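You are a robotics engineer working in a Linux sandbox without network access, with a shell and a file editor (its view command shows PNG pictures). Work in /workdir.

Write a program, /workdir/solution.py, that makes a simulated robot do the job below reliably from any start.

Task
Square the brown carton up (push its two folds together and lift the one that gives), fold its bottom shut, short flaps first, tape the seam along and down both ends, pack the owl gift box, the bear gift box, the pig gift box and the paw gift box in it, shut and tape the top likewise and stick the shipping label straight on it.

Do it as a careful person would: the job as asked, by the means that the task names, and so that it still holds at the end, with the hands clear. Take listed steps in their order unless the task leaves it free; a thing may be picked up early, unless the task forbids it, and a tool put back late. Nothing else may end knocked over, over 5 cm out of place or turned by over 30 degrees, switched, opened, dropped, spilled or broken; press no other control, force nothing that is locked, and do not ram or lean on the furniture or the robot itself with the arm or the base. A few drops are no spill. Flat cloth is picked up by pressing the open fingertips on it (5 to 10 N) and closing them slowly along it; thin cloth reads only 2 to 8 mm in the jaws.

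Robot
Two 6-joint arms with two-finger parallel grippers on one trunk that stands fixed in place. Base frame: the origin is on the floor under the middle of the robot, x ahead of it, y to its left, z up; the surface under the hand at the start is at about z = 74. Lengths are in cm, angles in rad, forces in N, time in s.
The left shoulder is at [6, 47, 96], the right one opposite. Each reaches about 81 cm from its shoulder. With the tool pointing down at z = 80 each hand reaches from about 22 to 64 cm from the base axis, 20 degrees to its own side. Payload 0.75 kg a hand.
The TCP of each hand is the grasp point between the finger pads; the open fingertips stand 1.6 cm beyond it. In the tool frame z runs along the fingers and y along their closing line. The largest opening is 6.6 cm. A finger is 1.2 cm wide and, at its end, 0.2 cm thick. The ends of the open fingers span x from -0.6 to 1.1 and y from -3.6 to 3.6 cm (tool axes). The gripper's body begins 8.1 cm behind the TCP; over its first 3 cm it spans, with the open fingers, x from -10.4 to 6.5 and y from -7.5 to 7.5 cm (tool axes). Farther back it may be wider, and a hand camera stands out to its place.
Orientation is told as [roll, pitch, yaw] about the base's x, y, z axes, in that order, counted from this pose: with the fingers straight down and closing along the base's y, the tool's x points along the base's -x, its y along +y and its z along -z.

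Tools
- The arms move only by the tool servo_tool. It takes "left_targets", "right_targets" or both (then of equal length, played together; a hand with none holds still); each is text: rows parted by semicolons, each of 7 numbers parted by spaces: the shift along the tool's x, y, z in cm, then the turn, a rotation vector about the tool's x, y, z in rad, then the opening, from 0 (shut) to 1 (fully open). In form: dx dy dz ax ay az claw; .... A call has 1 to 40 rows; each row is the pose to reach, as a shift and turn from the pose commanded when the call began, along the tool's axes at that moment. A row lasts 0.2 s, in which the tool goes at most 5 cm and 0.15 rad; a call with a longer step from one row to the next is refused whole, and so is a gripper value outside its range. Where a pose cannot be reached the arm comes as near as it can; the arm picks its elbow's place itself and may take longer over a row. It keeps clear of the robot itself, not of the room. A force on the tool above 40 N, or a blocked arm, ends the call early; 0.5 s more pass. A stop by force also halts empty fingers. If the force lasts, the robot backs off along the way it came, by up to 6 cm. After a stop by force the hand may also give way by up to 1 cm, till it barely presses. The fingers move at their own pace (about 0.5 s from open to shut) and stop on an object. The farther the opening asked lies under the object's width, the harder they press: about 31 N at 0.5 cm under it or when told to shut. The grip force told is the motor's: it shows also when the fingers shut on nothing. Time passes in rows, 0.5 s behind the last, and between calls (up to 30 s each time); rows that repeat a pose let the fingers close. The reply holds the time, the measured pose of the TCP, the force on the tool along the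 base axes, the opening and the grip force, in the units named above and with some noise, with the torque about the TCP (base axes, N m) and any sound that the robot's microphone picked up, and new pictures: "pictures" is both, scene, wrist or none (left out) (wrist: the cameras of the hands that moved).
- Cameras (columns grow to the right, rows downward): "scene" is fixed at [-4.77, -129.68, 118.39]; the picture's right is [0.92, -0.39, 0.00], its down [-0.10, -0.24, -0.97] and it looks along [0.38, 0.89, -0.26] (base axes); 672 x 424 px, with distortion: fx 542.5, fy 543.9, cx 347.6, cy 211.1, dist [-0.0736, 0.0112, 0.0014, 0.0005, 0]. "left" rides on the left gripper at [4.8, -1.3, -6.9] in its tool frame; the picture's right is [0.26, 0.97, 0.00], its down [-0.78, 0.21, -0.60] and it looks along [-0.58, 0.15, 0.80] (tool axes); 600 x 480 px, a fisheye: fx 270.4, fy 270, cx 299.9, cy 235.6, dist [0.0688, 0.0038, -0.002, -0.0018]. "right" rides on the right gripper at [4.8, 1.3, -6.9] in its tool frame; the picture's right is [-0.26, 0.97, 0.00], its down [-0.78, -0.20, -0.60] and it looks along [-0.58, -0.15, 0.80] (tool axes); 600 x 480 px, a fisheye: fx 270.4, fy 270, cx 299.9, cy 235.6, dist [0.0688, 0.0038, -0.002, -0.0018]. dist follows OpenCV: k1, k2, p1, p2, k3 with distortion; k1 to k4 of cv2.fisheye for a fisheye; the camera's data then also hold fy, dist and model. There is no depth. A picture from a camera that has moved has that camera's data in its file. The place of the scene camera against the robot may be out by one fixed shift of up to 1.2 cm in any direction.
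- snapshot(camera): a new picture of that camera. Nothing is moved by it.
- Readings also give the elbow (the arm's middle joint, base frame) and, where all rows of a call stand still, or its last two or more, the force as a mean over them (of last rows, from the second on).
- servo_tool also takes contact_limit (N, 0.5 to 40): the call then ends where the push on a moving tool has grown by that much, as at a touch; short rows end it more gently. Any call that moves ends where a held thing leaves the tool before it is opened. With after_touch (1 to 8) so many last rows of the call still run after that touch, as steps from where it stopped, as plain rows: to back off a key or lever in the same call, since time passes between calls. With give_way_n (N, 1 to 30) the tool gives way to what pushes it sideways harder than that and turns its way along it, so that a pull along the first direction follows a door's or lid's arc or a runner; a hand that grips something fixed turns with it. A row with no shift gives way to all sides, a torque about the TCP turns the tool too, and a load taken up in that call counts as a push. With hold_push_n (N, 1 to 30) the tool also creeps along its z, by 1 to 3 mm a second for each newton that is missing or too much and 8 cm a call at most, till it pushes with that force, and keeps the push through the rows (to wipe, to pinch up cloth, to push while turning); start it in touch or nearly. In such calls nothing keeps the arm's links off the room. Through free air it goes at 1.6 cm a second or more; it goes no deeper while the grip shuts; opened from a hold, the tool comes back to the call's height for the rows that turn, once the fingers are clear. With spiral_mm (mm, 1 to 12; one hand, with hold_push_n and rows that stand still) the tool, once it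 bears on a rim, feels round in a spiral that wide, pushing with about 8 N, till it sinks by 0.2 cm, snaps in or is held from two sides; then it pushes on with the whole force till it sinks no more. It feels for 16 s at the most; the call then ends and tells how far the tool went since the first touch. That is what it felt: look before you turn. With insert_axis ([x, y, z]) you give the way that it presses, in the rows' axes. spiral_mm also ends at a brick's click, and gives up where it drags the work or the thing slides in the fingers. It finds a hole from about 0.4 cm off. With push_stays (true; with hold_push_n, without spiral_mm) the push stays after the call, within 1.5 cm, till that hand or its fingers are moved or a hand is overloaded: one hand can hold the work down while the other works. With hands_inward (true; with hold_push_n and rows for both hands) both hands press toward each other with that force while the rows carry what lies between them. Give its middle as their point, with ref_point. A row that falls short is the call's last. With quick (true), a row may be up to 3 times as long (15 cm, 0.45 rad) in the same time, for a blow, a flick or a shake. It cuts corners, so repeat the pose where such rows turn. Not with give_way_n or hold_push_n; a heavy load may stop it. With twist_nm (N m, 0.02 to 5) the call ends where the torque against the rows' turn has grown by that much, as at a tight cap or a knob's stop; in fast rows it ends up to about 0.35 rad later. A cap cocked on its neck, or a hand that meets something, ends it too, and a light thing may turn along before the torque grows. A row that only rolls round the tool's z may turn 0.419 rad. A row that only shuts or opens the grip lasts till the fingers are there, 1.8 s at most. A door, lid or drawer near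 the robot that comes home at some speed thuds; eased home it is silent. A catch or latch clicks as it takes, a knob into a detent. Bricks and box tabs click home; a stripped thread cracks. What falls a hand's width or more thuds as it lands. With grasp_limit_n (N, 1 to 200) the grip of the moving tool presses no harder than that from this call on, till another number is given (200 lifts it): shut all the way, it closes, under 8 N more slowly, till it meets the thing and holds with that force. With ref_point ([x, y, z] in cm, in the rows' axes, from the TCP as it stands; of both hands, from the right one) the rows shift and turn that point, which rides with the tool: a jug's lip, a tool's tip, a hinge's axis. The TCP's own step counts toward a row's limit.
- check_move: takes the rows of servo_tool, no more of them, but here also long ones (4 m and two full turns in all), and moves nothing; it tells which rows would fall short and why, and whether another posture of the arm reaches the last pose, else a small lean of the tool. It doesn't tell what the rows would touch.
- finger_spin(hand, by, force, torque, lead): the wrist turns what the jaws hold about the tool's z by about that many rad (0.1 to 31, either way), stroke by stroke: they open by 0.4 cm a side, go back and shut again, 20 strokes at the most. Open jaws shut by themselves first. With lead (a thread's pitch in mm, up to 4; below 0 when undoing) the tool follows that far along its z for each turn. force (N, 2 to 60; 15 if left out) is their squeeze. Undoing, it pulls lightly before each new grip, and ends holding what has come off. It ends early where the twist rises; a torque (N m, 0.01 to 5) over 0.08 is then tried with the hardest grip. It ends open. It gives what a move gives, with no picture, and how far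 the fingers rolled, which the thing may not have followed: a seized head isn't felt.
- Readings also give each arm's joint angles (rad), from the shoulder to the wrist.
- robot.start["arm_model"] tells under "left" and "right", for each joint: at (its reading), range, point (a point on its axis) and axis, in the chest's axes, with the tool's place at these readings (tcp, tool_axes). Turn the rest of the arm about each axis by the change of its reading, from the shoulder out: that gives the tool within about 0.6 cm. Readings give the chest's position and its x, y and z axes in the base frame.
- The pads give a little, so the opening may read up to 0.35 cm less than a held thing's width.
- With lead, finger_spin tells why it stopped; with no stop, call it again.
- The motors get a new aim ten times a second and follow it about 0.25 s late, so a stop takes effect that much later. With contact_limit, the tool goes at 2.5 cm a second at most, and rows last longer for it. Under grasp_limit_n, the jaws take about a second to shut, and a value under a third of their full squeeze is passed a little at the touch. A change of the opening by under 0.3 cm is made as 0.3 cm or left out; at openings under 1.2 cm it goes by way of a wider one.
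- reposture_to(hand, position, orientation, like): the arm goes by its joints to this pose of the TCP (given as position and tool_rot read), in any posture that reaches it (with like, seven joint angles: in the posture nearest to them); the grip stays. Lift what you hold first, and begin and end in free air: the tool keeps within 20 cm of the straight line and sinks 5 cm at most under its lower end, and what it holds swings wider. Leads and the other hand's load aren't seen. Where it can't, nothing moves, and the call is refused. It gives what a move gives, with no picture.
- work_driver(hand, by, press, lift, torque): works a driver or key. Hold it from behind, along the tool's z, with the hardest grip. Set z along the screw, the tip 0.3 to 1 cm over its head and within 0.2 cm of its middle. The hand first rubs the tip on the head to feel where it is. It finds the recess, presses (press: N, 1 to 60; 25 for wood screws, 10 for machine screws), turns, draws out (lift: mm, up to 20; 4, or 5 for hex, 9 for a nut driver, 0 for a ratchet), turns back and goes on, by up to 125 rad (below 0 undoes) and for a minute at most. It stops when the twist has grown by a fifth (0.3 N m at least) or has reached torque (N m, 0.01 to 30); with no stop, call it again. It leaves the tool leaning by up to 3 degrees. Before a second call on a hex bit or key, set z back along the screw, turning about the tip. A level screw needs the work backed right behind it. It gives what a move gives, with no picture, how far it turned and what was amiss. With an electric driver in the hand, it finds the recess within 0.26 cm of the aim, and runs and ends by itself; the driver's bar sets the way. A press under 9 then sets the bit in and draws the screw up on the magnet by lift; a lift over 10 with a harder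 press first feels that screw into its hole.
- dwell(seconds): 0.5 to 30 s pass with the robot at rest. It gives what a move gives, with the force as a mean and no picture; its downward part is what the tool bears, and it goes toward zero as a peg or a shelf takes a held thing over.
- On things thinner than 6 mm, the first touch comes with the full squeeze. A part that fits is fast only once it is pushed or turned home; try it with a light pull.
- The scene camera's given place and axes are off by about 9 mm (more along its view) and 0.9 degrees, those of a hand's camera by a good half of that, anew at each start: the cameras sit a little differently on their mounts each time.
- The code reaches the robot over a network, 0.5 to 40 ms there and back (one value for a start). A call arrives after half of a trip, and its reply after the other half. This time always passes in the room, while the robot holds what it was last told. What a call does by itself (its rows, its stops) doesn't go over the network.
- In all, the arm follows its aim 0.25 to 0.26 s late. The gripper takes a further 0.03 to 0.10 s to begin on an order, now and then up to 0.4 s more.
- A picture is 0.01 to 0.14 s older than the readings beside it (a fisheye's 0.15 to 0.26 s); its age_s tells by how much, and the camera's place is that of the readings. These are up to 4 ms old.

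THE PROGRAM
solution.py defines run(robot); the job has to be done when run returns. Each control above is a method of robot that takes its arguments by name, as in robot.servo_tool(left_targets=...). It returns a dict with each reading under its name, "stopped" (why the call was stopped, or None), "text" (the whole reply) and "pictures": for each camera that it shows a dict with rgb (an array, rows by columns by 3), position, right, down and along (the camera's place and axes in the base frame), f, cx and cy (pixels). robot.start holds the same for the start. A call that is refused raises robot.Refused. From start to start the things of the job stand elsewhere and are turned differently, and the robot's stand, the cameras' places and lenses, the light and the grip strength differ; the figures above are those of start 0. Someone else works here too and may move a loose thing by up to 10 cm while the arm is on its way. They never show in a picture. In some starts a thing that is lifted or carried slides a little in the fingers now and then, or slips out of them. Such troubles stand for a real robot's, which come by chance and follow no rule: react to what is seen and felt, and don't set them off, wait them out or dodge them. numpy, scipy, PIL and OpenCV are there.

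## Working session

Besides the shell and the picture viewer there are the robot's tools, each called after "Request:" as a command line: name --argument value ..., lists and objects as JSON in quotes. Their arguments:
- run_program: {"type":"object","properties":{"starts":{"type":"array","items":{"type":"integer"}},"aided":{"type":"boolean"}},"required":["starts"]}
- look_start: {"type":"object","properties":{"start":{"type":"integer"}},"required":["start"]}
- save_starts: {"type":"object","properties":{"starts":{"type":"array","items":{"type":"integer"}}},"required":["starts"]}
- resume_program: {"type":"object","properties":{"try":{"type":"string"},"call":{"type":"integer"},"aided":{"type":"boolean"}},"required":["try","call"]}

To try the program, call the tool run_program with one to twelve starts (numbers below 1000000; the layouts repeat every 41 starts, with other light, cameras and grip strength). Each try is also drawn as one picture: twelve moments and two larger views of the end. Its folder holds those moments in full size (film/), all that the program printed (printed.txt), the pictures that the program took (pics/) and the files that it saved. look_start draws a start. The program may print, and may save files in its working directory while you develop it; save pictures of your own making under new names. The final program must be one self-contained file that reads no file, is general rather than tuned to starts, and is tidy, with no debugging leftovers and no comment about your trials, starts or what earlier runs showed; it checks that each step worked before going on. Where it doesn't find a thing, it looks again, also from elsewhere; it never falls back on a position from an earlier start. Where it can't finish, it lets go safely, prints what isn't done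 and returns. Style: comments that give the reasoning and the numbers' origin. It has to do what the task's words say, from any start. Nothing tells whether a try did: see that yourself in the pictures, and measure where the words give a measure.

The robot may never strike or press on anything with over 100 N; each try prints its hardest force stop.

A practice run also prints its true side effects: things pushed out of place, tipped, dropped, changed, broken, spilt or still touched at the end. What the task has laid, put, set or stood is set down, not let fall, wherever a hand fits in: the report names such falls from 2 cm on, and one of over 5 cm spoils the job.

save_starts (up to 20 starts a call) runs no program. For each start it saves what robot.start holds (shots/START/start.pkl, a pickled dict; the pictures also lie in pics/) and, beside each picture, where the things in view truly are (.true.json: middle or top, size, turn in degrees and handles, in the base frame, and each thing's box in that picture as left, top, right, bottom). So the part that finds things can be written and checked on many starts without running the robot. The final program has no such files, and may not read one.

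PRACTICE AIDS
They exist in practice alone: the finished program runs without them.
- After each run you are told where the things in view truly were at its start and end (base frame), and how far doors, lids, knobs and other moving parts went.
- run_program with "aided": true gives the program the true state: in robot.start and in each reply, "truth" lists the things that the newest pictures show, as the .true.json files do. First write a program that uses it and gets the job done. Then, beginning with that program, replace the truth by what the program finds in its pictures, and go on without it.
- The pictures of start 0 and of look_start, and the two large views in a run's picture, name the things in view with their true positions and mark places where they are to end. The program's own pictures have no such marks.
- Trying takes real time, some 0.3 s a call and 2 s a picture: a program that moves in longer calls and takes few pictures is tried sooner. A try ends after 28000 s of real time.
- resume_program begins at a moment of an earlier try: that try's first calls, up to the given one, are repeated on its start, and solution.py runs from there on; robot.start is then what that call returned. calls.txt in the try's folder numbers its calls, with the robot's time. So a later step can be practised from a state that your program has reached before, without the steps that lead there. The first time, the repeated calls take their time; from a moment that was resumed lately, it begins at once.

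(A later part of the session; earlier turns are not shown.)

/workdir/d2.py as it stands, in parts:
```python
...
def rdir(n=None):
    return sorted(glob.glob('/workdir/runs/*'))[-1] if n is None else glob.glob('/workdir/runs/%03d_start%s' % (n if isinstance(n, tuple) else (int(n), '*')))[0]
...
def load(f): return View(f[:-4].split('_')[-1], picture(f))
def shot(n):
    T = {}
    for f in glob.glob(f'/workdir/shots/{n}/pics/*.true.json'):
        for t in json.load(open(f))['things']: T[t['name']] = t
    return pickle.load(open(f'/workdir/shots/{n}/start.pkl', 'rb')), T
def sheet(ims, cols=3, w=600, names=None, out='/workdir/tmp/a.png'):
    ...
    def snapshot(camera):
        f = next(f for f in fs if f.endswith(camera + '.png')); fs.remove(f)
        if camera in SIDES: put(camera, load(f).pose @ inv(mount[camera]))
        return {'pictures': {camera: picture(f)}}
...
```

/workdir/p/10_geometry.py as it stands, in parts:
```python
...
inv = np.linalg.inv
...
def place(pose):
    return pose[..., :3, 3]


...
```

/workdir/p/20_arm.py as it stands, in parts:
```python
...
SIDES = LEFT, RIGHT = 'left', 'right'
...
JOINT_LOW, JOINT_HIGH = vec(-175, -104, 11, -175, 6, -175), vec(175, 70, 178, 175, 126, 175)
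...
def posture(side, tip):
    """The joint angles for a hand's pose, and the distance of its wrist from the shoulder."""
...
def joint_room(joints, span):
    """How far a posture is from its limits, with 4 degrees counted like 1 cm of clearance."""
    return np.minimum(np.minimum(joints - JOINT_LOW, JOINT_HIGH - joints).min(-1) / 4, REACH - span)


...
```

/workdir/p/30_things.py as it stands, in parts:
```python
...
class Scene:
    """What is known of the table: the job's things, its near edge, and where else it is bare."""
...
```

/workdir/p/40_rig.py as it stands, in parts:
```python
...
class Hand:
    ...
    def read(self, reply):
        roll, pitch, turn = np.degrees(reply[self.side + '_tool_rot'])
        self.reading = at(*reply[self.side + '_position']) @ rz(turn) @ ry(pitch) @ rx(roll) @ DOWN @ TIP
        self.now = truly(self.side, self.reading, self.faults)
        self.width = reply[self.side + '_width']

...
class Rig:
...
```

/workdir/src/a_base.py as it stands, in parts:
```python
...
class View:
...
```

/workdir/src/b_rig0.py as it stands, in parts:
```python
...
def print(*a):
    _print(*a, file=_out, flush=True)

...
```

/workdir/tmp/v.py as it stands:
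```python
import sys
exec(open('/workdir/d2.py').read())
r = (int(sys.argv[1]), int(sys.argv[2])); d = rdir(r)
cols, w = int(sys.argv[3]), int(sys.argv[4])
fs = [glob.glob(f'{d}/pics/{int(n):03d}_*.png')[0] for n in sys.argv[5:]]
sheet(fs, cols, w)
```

View /workdir/tmp/a.png

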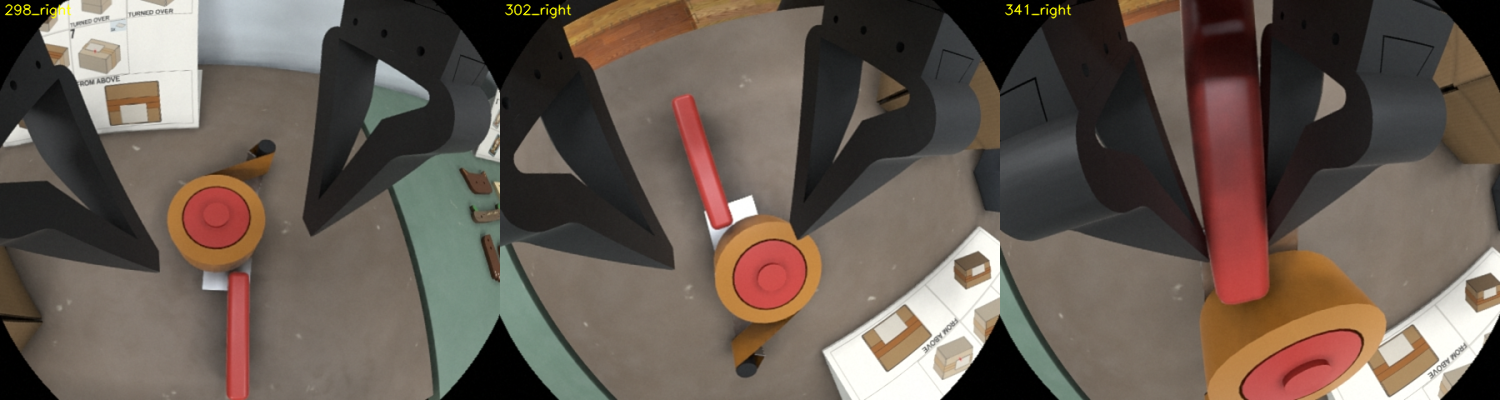

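```bash
cd /workdir && cat > tmp/j.py <<'EOF'
import sys
exec(open('/workdir/d2.py').read())
r = (int(sys.argv[1]), int(sys.argv[2])); d = rdir(r)
S = shot(0)[0]; rig = Rig(SimpleNamespace(start=S), Scene())
mount = {s: inv(rig.hands[s].reading) @ View(s, S['pictures'][s]).pose for s in SIDES}
print(JOINT_LOW, JOINT_HIGH)
for n in sys.argv[3:]:
    v = load(glob.glob(f'{d}/pics/{int(n):03d}_*.png')[0]); P = v.pose @ inv(mount[v.camera]); j, span = posture(v.camera, P)
    print(n, v.camera, place(P), j, span, joint_room(j, span))
EOF
python3 tmp/j.py 108 76 302 341; cat p/20_arm.py | sed -n 1,75p; sed -n '/^class Scene/,$p' p/30_things.py
```

```text
[-175. -104.   11. -175.    6. -175.] [175.  70. 178. 175. 126. 175.]
302 right [ 45.19 -48.56  90.1 ] [  4.37  -5.56 139.95 -76.09  12.39 -92.52] 26.26335664195284 1.598494809555162
341 right [ 46.79 -48.53  87.1 ] [   0.94    1.88  140.06 -138.88    8.85  -36.2 ] 26.213331344644352 0.7118937758994188
# ==== The arms ====================================================================================
# Lengths and ranges are those of robot.start["arm_model"]. Of the seven joints that are read the
# third never moves and is left out. The wrist is kept bent one way (joint 5 above zero), so that
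# each pose has one posture and no move passes the straight wrist, where the joints would jump.

SIDES = LEFT, RIGHT = 'left', 'right'
OTHER = {LEFT: RIGHT, RIGHT: LEFT}
MIRROR = {LEFT: -1, RIGHT: 1}
SHOULDER = {LEFT: vec(6, 47, 96), RIGHT: vec(6, -47, 96)}
UPPER_ARM, CRANK, FOREARM = np.hypot(30, 6), atan2(6, 30), 30.0
REACH = 60.0  # shoulder to wrist; the arm is straight at 60.6
JOINT_LOW, JOINT_HIGH = vec(-175, -104, 11, -175, 6, -175), vec(175, 70, 178, 175, 126, 175)
TIP = at(0.25, 0, 1.6)  # from the TCP to the point between the fingers' ends
WRIST_TO_TIP = ry(90) @ at(z=19.97) @ TIP


def links(side, joints):
    """Poses of the upper arm's crank, the elbow, the wrist and the fingertips."""
    q = np.moveaxis(joints, -1, 0)
    m = MIRROR[side]
    crank = at(*SHOULDER[side]) @ rz(m * q[0]) @ ry(q[1]) @ at(z=30)
    elbow = crank @ at(6) @ ry(q[2] - 90)
    wrist = elbow @ at(FOREARM) @ rx(m * q[3]) @ ry(q[4]) @ rx(m * q[5])
    return crank, elbow, wrist, wrist @ WRIST_TO_TIP


def tip_at(side, joints):
    return links(side, joints)[-1]


def posture(side, tip):
    """The joint angles for a hand's pose, and the distance of its wrist from the shoulder."""
    wrist = at(*-SHOULDER[side]) @ tip @ inv(WRIST_TO_TIP)
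    x, y, z = np.moveaxis(place(wrist), -1, 0)
    span = norm(place(wrist))
    bend = np.degrees(np.arccos(np.clip(
        (span ** 2 - UPPER_ARM ** 2 - FOREARM ** 2) / (2 * UPPER_ARM * FOREARM), -1, 1)))
    waist = atan2(y, x)
    lean = atan2(np.hypot(x, y), z) - atan2(FOREARM * sin(bend), UPPER_ARM + FOREARM * cos(bend))
    w = ry(90 - lean - bend) @ rz(-waist) @ wrist
    m = MIRROR[side]
    return np.stack([m * waist, lean - CRANK, bend + CRANK,
                     m * atan2(w[..., 1, 0], -w[..., 2, 0]),
                     np.degrees(np.arccos(np.clip(w[..., 0, 0], -1, 1))),
                     m * atan2(w[..., 0, 1], w[..., 0, 2])], -1), span


def truly(side, reading, faults):
    """Where a hand is, given the faults of its six joints' zeros and of its foot's place."""
    return at(*faults[6:]) @ tip_at(side, posture(side, reading)[0] + faults[:6])


def joint_room(joints, span):
    """How far a posture is from its limits, with 4 degrees counted like 1 cm of clearance."""
    return np.minimum(np.minimum(joints - JOINT_LOW, JOINT_HIGH - joints).min(-1) / 4, REACH - span)


# Bulk is told by balls: x, y, z, radius and depth, which is how far behind the fingertips the ball
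# lies. What is carried has depth 0, like the fingertips: it may touch what is worked on.

def balls(centres, radius, depth=0.0):
    centres = np.asarray(centres, float)
    ones = np.ones(centres.shape[:-1])
    return np.concatenate([centres, np.stack([ones * radius, ones * depth], -1)], -1)


def moved(pose, bulk):
    return balls(apply(pose, bulk[..., :3]), bulk[..., 3], bulk[..., 4])


def hand_part(*rows):
    rows = np.array(rows, float)
    return balls(rows[:, :3], rows[:, 3], -rows[:, 2])


class Scene:
    """What is known of the table: the job's things, its near edge, and where else it is bare."""

    def __init__(self):
        self.things = {}
        self.edge = vec(0, 17)  # x = edge[0] * y + edge[1]
        # Distance from the nearest foreign thing. Until the table has been seen it is taken to
        # be covered with them, about 20 cm high.
        self.bare = np.full((len(MAP_X), len(MAP_Y)), -9.0)

    def blocks(self, *left_out):
        return [block for name, thing in self.things.items() if name not in left_out
                for block in thing.blocks()]

    def without(self, *names, **added):
        scene = Scene()
        scene.edge, scene.bare = self.edge, self.bare
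        scene.things = {name: thing for name, thing in self.things.items() if name not in names} | added
        return scene

    def inside_edge(self, points):
        return points[..., 0] - np.polyval(self.edge, points[..., 1])

    def gap_to_foreign(self, bulk):
        """Of foreign things only the ground is known. They are taken to rise from it at 2 in 1,
        which is steeper than the leaflet that leans behind the work."""
        i = np.clip((bulk[..., 0] - MAP_X[0]) * 2, 0, len(MAP_X) - 1).astype(int)
        j = np.clip((bulk[..., 1] - MAP_Y[0]) * 2, 0, len(MAP_Y) - 1).astype(int)
        rise = np.maximum(bulk[..., 2] - TABLE - 2, 0)
        return (0.9 * self.bare[i, j] + 0.45 * rise - bulk[..., 3]).min(-1)

    def gaps(self, bulk, blocks, bare=3.0):
        """Clearances of a set of balls, one for each obstacle, along the last axis."""
        blocks = [TABLE_TOP._replace(bare=bare), *FIXED, *blocks]
        gaps = [self.gap_to_foreign(bulk), *(gap_to_block(bulk, block) for block in blocks)]
        return np.stack(np.broadcast_arrays(*gaps), -1)

    def ranked(self, side, paths, claw, blocks, choices, cost=0.0, load=NOTHING, beside=NOTHING,
               enough=2.0, count=1):
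        """The best few of the paths. Each clearance under `enough` adds to an option's cost.

        `beside` are the other arm's balls. Options are looked at in the order of what their
        joints alone cost, until none that is left can be better.
        """
        joints, span = posture(side, paths)
        jumps = np.abs(np.diff(joints, axis=1)).max((1, 2), initial=0) > 120
        slack = np.where(jumps, -9, joint_room(joints, span).min(1))
        floor = np.ravel(cost) + shortfall(slack, enough)
        order, plans = np.argsort(floor), []
        for first in range(0, len(order), 24):
            batch = order[first:first + 24]
            if len(plans) == count and floor[batch[0]] >= plans[-1].cost - 0.3:
                break
            bulk = arm_bulk(side, joints[batch], claw, load)
            these = [b._replace(pose=b.pose[batch]) if b.pose.ndim == 4 else b for b in blocks]
            gaps = np.column_stack([self.gaps(bulk, these).min(1),
                                    gap_to_itself(bulk, load).min(1),
                                    gap_between(bulk, beside).min(1)])
            costs = floor[batch] + shortfall(gaps, enough).sum(1)
            plans += [Plan(side, paths[i], min(slack[i], gaps[k].min()), costs[k], bulk[k],
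                           SimpleNamespace(**{name: v[i, 0] for name, v in vars(choices).items()}))
                      for k, i in enumerate(batch)]
            plans = sorted(plans, key=lambda plan: plan.cost)[:count]
        return plans

    def best(self, *args, **kwargs):
        return self.ranked(*args, **kwargs)[0]


def tightened(plan, room, enough=2.0):
    """The plan with one more clearance taken into account."""
    return plan._replace(room=min(plan.room, room), cost=plan.cost + shortfall(room, enough))


def best_pair(lefts, rights):
    """Of two hands' plans, played together, the pair that goes best. Each arm may be 1 cm from
    where it is read, so they keep 1 cm more from each other than from things."""
    lowest, best = np.inf, None
    for left, right in sorted(itertools.product(lefts, rights), key=lambda pair: pair[0].cost + pair[1].cost):
        if left.cost + right.cost < lowest - 0.2:
            right = tightened(right, gap_between(left.swept, right.swept).min() - 1)
            if left.cost + right.cost < lowest:
                lowest, best = left.cost + right.cost, (left, right)
    return best
```

View /workdir/runs/108_start101/film.png

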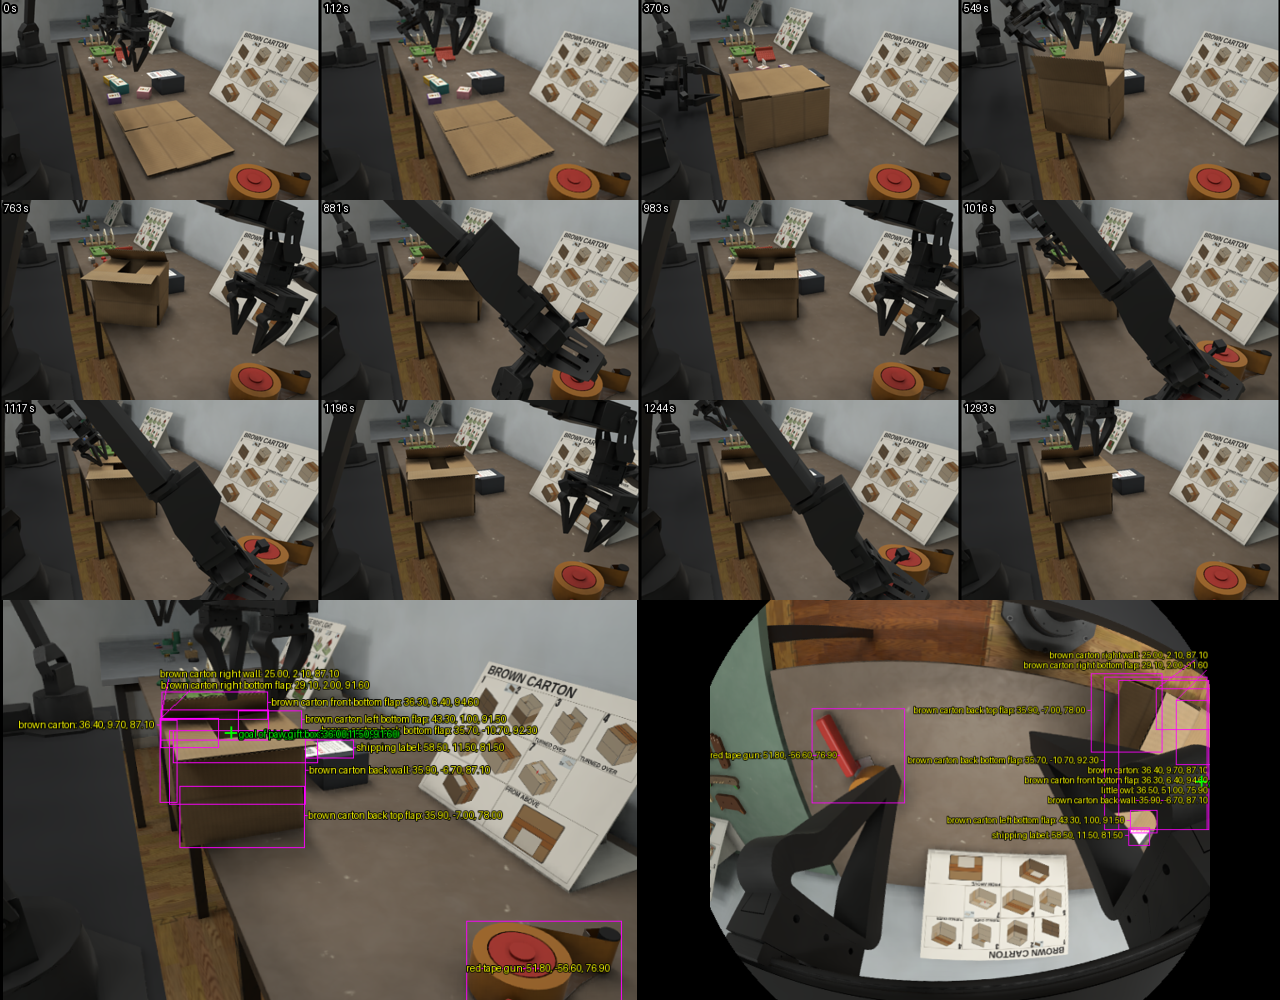

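```bash
cd /workdir && python3 tmp/v.py 108 101 4 440 244 245 248 253 254 268 269 284 285 288 289 294 295 296 306 307;  awk '$2>400 && $2<640 {printf "%s:%s:%s ", $1,$2,substr($4,1,2)}' runs/108_start101/calls.txt
```

```text
201:404.1:se 202:409.6:se 203:410.6:dw 204:410.6:sn 205:410.7:sn 206:410.8:sn 207:415.6:se 208:426.1:dw 209:430.0:se 210:435.6:se 211:438.1:se 212:439.1:dw 213:439.1:sn 214:439.2:sn 215:445.4:se 216:446.4:dw 217:446.4:sn 218:446.5:sn 219:449.0:dw 220:449.8:se 221:450.8:dw 222:450.8:sn 223:450.9:sn 224:457.0:se 225:458.8:se 226:459.8:dw 227:459.8:sn 228:459.9:sn 229:462.7:se 230:464.4:se 231:466.6:se 232:468.5:se 233:470.4:se 234:472.8:se 235:478.1:se 236:479.2:dw 237:479.2:sn 238:479.2:sn 239:494.0:se 240:495.5:se 241:498.1:se 242:499.1:dw 243:499.1:sn 244:499.1:sn 245:499.2:sn 246:512.9:se 247:538.5:dw 248:543.4:se 249:545.9:se 250:548.1:se 251:549.1:dw 252:549.1:sn 253:549.2:sn 254:552.3:se 255:553.3:dw 256:553.3:sn 257:553.4:sn 258:567.8:se 259:573.6:se 260:576.7:se 261:577.7:dw 262:577.8:sn 263:577.8:sn 264:577.9:sn 265:595.1:se 266:601.8:se 267:622.4:dw 268:630.9:se 269:632.6:se 270:635.8:se 271:637.7:se 272:638.8:dw 273:638.8:sn 274:638.8:sn 
```

View /workdir/tmp/a.png

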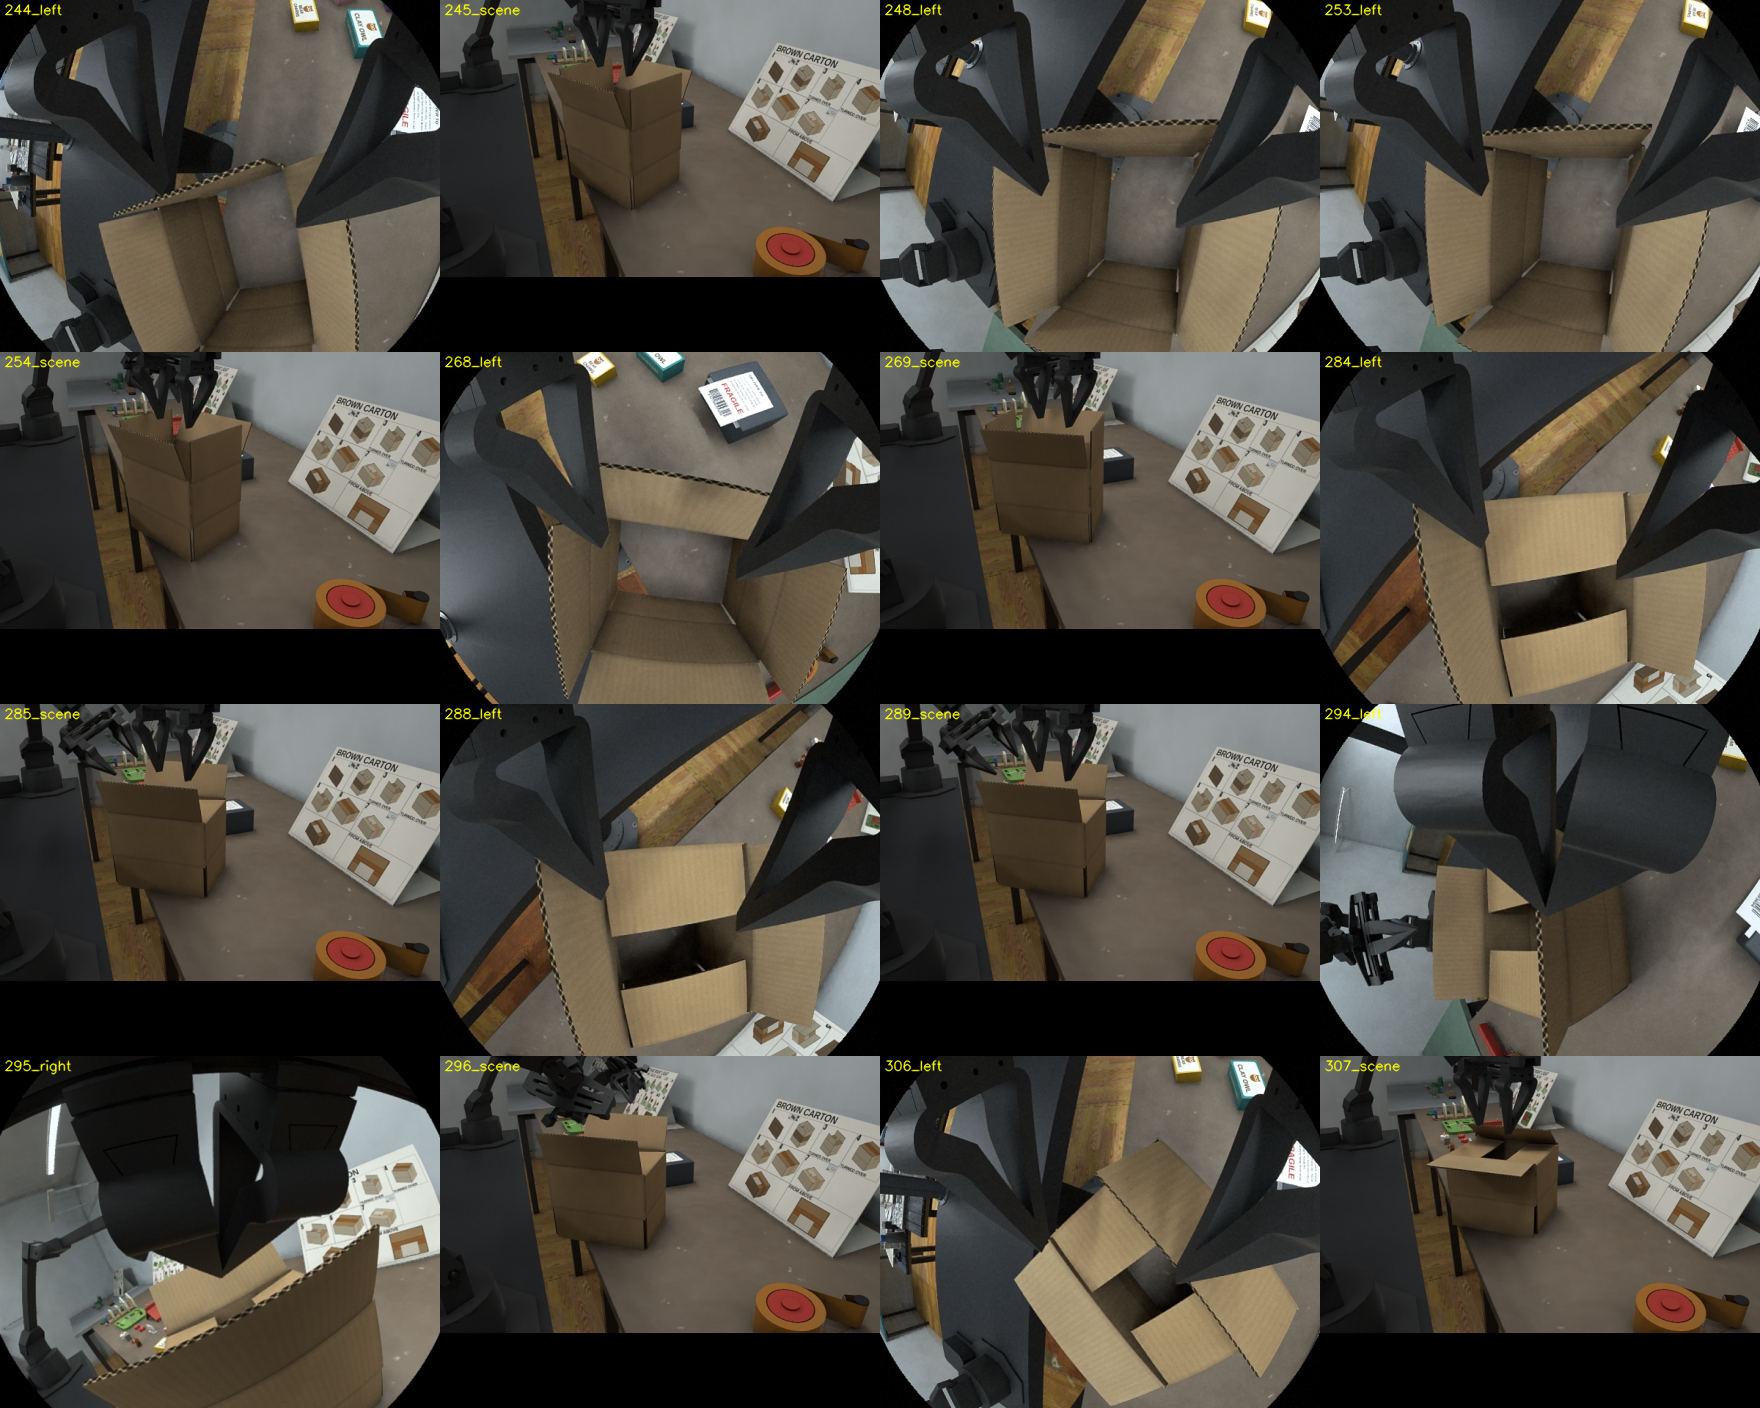

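```bash
cd /workdir && cat > probe.py <<'EOF'
def run(robot):
    s = robot.start
    for k in s:
        if any(w in k for w in ('position', 'tool_rot', 'wrist_force', 'joint', 'reach')) and 'chest' not in k: print(k, s[k])
    for c in ('scene', 'left', 'right'):
        r = robot.snapshot(camera=c)
EOF
cp probe.py solution.py
```

```text
(no output)
```

Request:
resume_program --try "108_start75" --call 292

```text
start 75: the program ran to its end; ended at 659 s after 3 calls; force stops 0; side effects: pk carton back is still touched; pk carton back bottom is still touched; pk carton front bottom is still touched; picture: runs/109_start75/film.png
truly, at the start (base frame, cm): brown carton middle [41.6, -28.7, 74.2], turned -105.0 degrees; owl gift box middle [39.9, 6.5, 76.1], turned -14.0 degrees; brown carton inside top [37.3, -27.6, 82.3], turned -105.0 degrees; bear gift box middle [27.9, 12.7, 75.6], turned -168.0 degrees; pig gift box middle [34.7, -6.2, 75.7], turned -81.0 degrees; paw gift box middle [25.6, -9.5, 75.4], turned -159.0 degrees; shipping label middle [53.8, -4.6, 81.5], turned -117.0 degrees; brown carton back bottom flap middle [28.6, -41.8, 75.1], turned to 0.0 degrees (shut 90.0, open 0.0); brown carton back wall middle [37.5, -44.2, 75.1], turned to 178.0 degrees (shut 90.0, open 0.0); brown carton right bottom flap middle [28.2, -44.8, 74.5], turned to -0.0 degrees (shut 90.0, open 0.0); brown carton right wall middle [36.7, -47.1, 74.5], turned to 2.0 degrees (shut 90.0, open 0.0); brown carton back top flap middle [46.3, -46.5, 75.1], turned to 0.0 degrees (shut 90.0, open 0.0); brown carton front bottom flap middle [32.7, -26.4, 74.2], turned to 0.0 degrees (shut 90.0, open 0.0); brown carton right top flap middle [45.1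, -49.3, 74.5], turned to -0.0 degrees (shut 90.0, open 0.0); brown carton left bottom flap middle [33.9, -23.5, 74.8], turned to 0.0 degrees (shut 90.0, open 0.0); brown carton left wall middle [42.3, -25.8, 74.8], turned to 2.0 degrees (shut 90.0, open 0.0)
truly, at the end (base frame, cm): brown carton middle [46.0, -4.3, 87.1], turned 123.0 degrees; paw gift box middle [26.6, 23.9, 75.4], turned -142.0 degrees; shipping label middle [53.9, -4.4, 81.5], turned -118.0 degrees; brown carton back bottom flap middle [31.9, -14.0, 96.2], turned to -11.0 degrees (shut 90.0, open 0.0); brown carton back wall middle [32.6, -13.6, 87.2], turned to 87.9 degrees (shut 90.0, open 0.0); brown carton right bottom flap middle [35.6, -2.9, 91.7], turned to 92.2 degrees (shut 90.0, open 0.0); brown carton front bottom flap middle [44.1, -5.5, 95.5], turned to 35.3 degrees (shut 90.0, open 0.0); brown carton left bottom flap middle [43.0, -15.0, 91.6], turned to 93.5 degrees (shut 90.0, open 0.0); brown carton left wall middle [45.3, -18.4, 87.1], turned to 92.1 degrees (shut 90.0, open 0.0); brown carton back top flap middle [32.6, -13.6, 78.0], turned to 0.7 degrees (shut 90.0, open 0.0); brown carton left top flap middle [45.2, -18.3, 78.4], turned to 1.3 degrees (shut 90.0, open 0.0); brown carton front top flap middle [45.7, -4.5, 78.0], turned to 4.6 degrees (shut 90.0, open 0.0); label feeder middle [56.2, -5.7, 77.7], turned -118.0 degrees
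truly, parts that move: brown carton back bottom flap turns from 90 (shut) to 0 (open) degrees: 0 at the start, -31 to 0 on the way, -11 at the end; brown carton back wall turns from 90 (shut) to 0 (open) degrees: 178 at the start, 45 to 178 on the way, 87.9 at the end; brown carton right bottom flap turns from 90 (shut) to 0 (open) degrees: -0 at the start, -0 to 152 on the way, 92.2 at the end; brown carton right wall turns from 90 (shut) to 0 (open) degrees: 2 at the start, 2 to 135 on the way, 92.1 at the end; brown carton back top flap turns from 90 (shut) to 0 (open) degrees: 0 at the start, -3.8 to 1.5 on the way, 0.7 at the end; brown carton front bottom flap turns from 90 (shut) to 0 (open) degrees: 0 at the start, -46.2 to 35.3 on the way, 35.3 at the end; brown carton right top flap turns from 90 (shut) to 0 (open) degrees: -0 at the start, -0 to -0 on the way, -0 at the end; brown carton left bottom flap turns from 90 (shut) to 0 (open) degrees: 0 at the start, 0 to 153.6 on the way, 93.5 at the end
left_position [36.79, -9.57, 97.23]
left_tool_rot [0.211, 0.901, 1.534]
left_wrist_force [-7.1, 13.9, 29.3]
left_joint angles [0.862, 0.756, 0.0, 0.96, 0.895, 1.042, 1.97]
right_position [33.01, -17.13, 93.93]
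right_tool_rot [0.136, -0.733, 0.604]
right_wrist_force [-12.7, -9.4, 9.8]
right_joint angles [0.85, -0.11, 0.0, 2.316, -0.159, 0.195, 0.337]
left joints allow a turn about the tool's z of [4.887, -1.047]
right joints allow a turn about the tool's z of [2.793, -3.491]
```

Request:
resume_program --try "108_start75" --call 326

```text
start 75: the program ran to its end; ended at 739 s after 3 calls; force stops 0; side effects: pk carton back is still touched; pk carton back bottom is still touched; pk carton front bottom is still touched; picture: runs/110_start75/film.png
truly, at the start (base frame, cm): brown carton middle [41.6, -28.7, 74.2], turned -105.0 degrees; owl gift box middle [39.9, 6.5, 76.1], turned -14.0 degrees; brown carton inside top [37.3, -27.6, 82.3], turned -105.0 degrees; bear gift box middle [27.9, 12.7, 75.6], turned -168.0 degrees; pig gift box middle [34.7, -6.2, 75.7], turned -81.0 degrees; paw gift box middle [25.6, -9.5, 75.4], turned -159.0 degrees; shipping label middle [53.8, -4.6, 81.5], turned -117.0 degrees; brown carton back bottom flap middle [28.6, -41.8, 75.1], turned to 0.0 degrees (shut 90.0, open 0.0); brown carton back wall middle [37.5, -44.2, 75.1], turned to 178.0 degrees (shut 90.0, open 0.0); brown carton right bottom flap middle [28.2, -44.8, 74.5], turned to -0.0 degrees (shut 90.0, open 0.0); brown carton right wall middle [36.7, -47.1, 74.5], turned to 2.0 degrees (shut 90.0, open 0.0); brown carton back top flap middle [46.3, -46.5, 75.1], turned to 0.0 degrees (shut 90.0, open 0.0); brown carton front bottom flap middle [32.7, -26.4, 74.2], turned to 0.0 degrees (shut 90.0, open 0.0); brown carton right top flap middle [45.1, -49.3, 74.5], turned to -0.0 degrees (shut 90.0, open 0.0); brown carton left bottom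 flap middle [33.9, -23.5, 74.8], turned to 0.0 degrees (shut 90.0, open 0.0); brown carton left wall middle [42.3, -25.8, 74.8], turned to 2.0 degrees (shut 90.0, open 0.0)
truly, at the end (base frame, cm): brown carton middle [44.9, -3.6, 86.7], turned 130.0 degrees; paw gift box middle [26.6, 23.9, 75.4], turned -142.0 degrees; shipping label middle [53.9, -4.2, 81.5], turned -119.0 degrees; brown carton back bottom flap middle [31.9, -13.7, 96.4], turned to -6.1 degrees (shut 90.0, open 0.0); brown carton front bottom flap middle [42.0, -6.1, 92.5], turned to 82.4 degrees (shut 90.0, open 0.0); brown carton back wall middle [32.0, -13.6, 87.3], turned to 92.4 degrees (shut 90.0, open 0.0); brown carton right bottom flap middle [33.9, -3.2, 91.5], turned to 92.4 degrees (shut 90.0, open 0.0); brown carton left bottom flap middle [43.3, -13.8, 91.4], turned to 93.2 degrees (shut 90.0, open 0.0); brown carton left wall middle [45.7, -17.1, 87.0], turned to 87.6 degrees (shut 90.0, open 0.0); brown carton back top flap middle [31.8, -13.8, 78.1], turned to 0.6 degrees (shut 90.0, open 0.0); brown carton left top flap middle [45.5, -17.4, 78.3], turned to -0.5 degrees (shut 90.0, open 0.0); label feeder middle [56.2, -5.5, 77.8], turned -119.0 degrees
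truly, parts that move: brown carton back bottom flap turns from 90 (shut) to 0 (open) degrees: 0 at the start, -14.7 to 0 on the way, -6.1 at the end; brown carton back wall turns from 90 (shut) to 0 (open) degrees: 178 at the start, 87.9 to 178 on the way, 92.4 at the end; brown carton right bottom flap turns from 90 (shut) to 0 (open) degrees: -0 at the start, -0 to 92.4 on the way, 92.4 at the end; brown carton right wall turns from 90 (shut) to 0 (open) degrees: 2 at the start, 2 to 92.1 on the way, 87.6 at the end; brown carton back top flap turns from 90 (shut) to 0 (open) degrees: 0 at the start, 0 to 0.9 on the way, 0.6 at the end; brown carton front bottom flap turns from 90 (shut) to 0 (open) degrees: 0 at the start, 0 to 82.4 on the way, 82.4 at the end; brown carton right top flap turns from 90 (shut) to 0 (open) degrees: -0 at the start, -0.1 to -0 on the way, -0.1 at the end; brown carton left bottom flap turns from 90 (shut) to 0 (open) degrees: 0 at the start, 0 to 93.5 on the way, 93.2 at the end
left_position [37.41, -9.2, 94.5]
left_tool_rot [0.182, 0.885, 1.52]
left_wrist_force [0.5, 1.8, 3.1]
left_joint angles [0.855, 0.775, 0.0, 1.007, 0.902, 0.995, 1.915]
right_position [33.22, -17.37, 94.08]
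right_tool_rot [0.142, -0.745, 0.602]
right_wrist_force [-9.8, -7.9, 9.5]
right_joint angles [0.836, -0.115, 0.0, 2.325, -0.099, 0.18, 0.267]
left joints allow a turn about the tool's z of [4.887, -1.047]
right joints allow a turn about the tool's z of [2.793, -3.316]
```

Request:
resume_program --try "108_start101" --call 265

```text
start 101: the program ran to its end; ended at 595 s after 3 calls; force stops 0; side effects: pk carton back bottom is still touched; pk carton front bottom is still touched; picture: runs/111_start101/film.png
truly, at the start (base frame, cm): brown carton middle [46.5, -13.0, 74.2], turned -90.0 degrees; owl gift box middle [40.8, 17.5, 76.1], turned -82.0 degrees; brown carton inside top [42.0, -13.0, 82.3], turned -90.0 degrees; bear gift box middle [39.4, 27.8, 75.6], turned -79.0 degrees; pig gift box middle [49.0, 7.4, 75.7], turned 56.0 degrees; paw gift box middle [36.1, 7.4, 75.4], turned 85.0 degrees; shipping label middle [58.5, 11.5, 81.5], turned -90.0 degrees; brown carton front bottom flap middle [37.4, -13.0, 74.2], turned to 0.0 degrees (shut 90.0, open 0.0); brown carton back bottom flap middle [37.4, -29.0, 75.1], turned to 0.0 degrees (shut 90.0, open 0.0); brown carton left bottom flap middle [37.8, -10.0, 74.8], turned to 0.0 degrees (shut 90.0, open 0.0); brown carton back wall middle [46.5, -29.0, 75.1], turned to 178.0 degrees (shut 90.0, open 0.0); brown carton right bottom flap middle [37.7, -32.0, 74.5], turned to -0.0 degrees (shut 90.0, open 0.0); brown carton left wall middle [46.5, -10.0, 74.8], turned to 2.0 degrees (shut 90.0, open 0.0); brown carton right wall middle [46.5, -32.0, 74.5], turned to 2.0 degrees (shut 90.0, open 0.0); brown carton front top flap middle [55.6, -13.0, 74.2], turned to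 0.0 degrees (shut 90.0, open 0.0); brown carton left top flap middle [55.2, -10.0, 74.8], turned to 0.0 degrees (shut 90.0, open 0.0)
truly, at the end (base frame, cm): brown carton middle [43.8, -2.7, 87.1], turned 141.0 degrees; brown carton inside top [38.6, -9.0, 91.6], turned 141.0 degrees; shipping label middle [58.5, 11.5, 81.5], turned -90.0 degrees; brown carton back bottom flap middle [31.3, -17.2, 89.2], turned to -137.0 degrees (shut 90.0, open 0.0); brown carton front bottom flap middle [41.2, -5.8, 92.2], turned to 90.5 degrees (shut 90.0, open 0.0); brown carton right bottom flap middle [32.9, -4.5, 91.6], turned to 92.7 degrees (shut 90.0, open 0.0); brown carton back wall middle [33.1, -15.1, 87.1], turned to 91.8 degrees (shut 90.0, open 0.0); brown carton left bottom flap middle [44.1, -13.3, 91.5], turned to 94.5 degrees (shut 90.0, open 0.0); brown carton back top flap middle [32.9, -15.4, 78.0], turned to -5.8 degrees (shut 90.0, open 0.0); brown carton left wall middle [47.1, -15.9, 87.1], turned to 88.2 degrees (shut 90.0, open 0.0); brown carton right top flap middle [29.8, -1.8, 78.4], turned to -0.0 degrees (shut 90.0, open 0.0); brown carton left top flap middle [47.1, -15.9, 78.4], turned to 0.0 degrees (shut 90.0, open 0.0); label feeder middle [61.1, 11.5, 77.7], turned -90.0 degrees; red tape gun middle [49.4, -56.1, 76.9], turned 10.0 degrees
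truly, parts that move: brown carton front bottom flap turns from 90 (shut) to 0 (open) degrees: 0 at the start, -49.7 to 90.5 on the way, 90.5 at the end; brown carton back bottom flap turns from 90 (shut) to 0 (open) degrees: 0 at the start, -137.1 to 0.1 on the way, -137 at the end; brown carton left bottom flap turns from 90 (shut) to 0 (open) degrees: 0 at the start, -2.2 to 155.6 on the way, 94.5 at the end; brown carton back wall turns from 90 (shut) to 0 (open) degrees: 178 at the start, 45 to 178 on the way, 91.8 at the end; brown carton right bottom flap turns from 90 (shut) to 0 (open) degrees: -0 at the start, -0 to 152.7 on the way, 92.7 at the end; brown carton left wall turns from 90 (shut) to 0 (open) degrees: 2 at the start, 2 to 135 on the way, 88.2 at the end; brown carton right wall turns from 90 (shut) to 0 (open) degrees: 2 at the start, 2 to 135 on the way, 88.2 at the end; brown carton front top flap turns from 90 (shut) to 0 (open) degrees: 0 at the start, 0 to 1.9 on the way, 1.9 at the end
left_position [37.52, -7.77, 93.32]
left_tool_rot [0.726, 0.525, 2.445]
left_wrist_force [-0.5, 0.9, 8.9]
left_joint angles [0.86, 0.7, 0.0, 1.173, 0.895, 0.864, 2.635]
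right_position [29.14, -19.56, 88.39]
right_tool_rot [0.399, -0.82, 0.602]
right_wrist_force [0.7, -1.2, -1.5]
right_joint angles [0.684, -0.031, 0.0, 2.601, 2.217, 0.429, -2.204]
left joints allow a turn about the tool's z of [5.585, -0.349]
right joints allow a turn about the tool's z of [5.236, -0.873]
```

```bash
cd /workdir && cp final_108.py solution.py; cat > tmp/v2.py <<'EOF'
import sys
exec(open('/workdir/d2.py').read())
ims = []
for r in sys.argv[1:]:
    d = rdir(r)
    for c in ('scene', 'left', 'right'):
        f = sorted(glob.glob(f'{d}/pics/*_{c}.png'))[-1]
        ims.append(np.array(Image.open(f).convert('RGB'))[:300, 60:435] if c == 'scene' else f)
sheet(ims, 3, 500)
EOF
python3 tmp/v2.py 109 110 111
```

```text
(no output)
```

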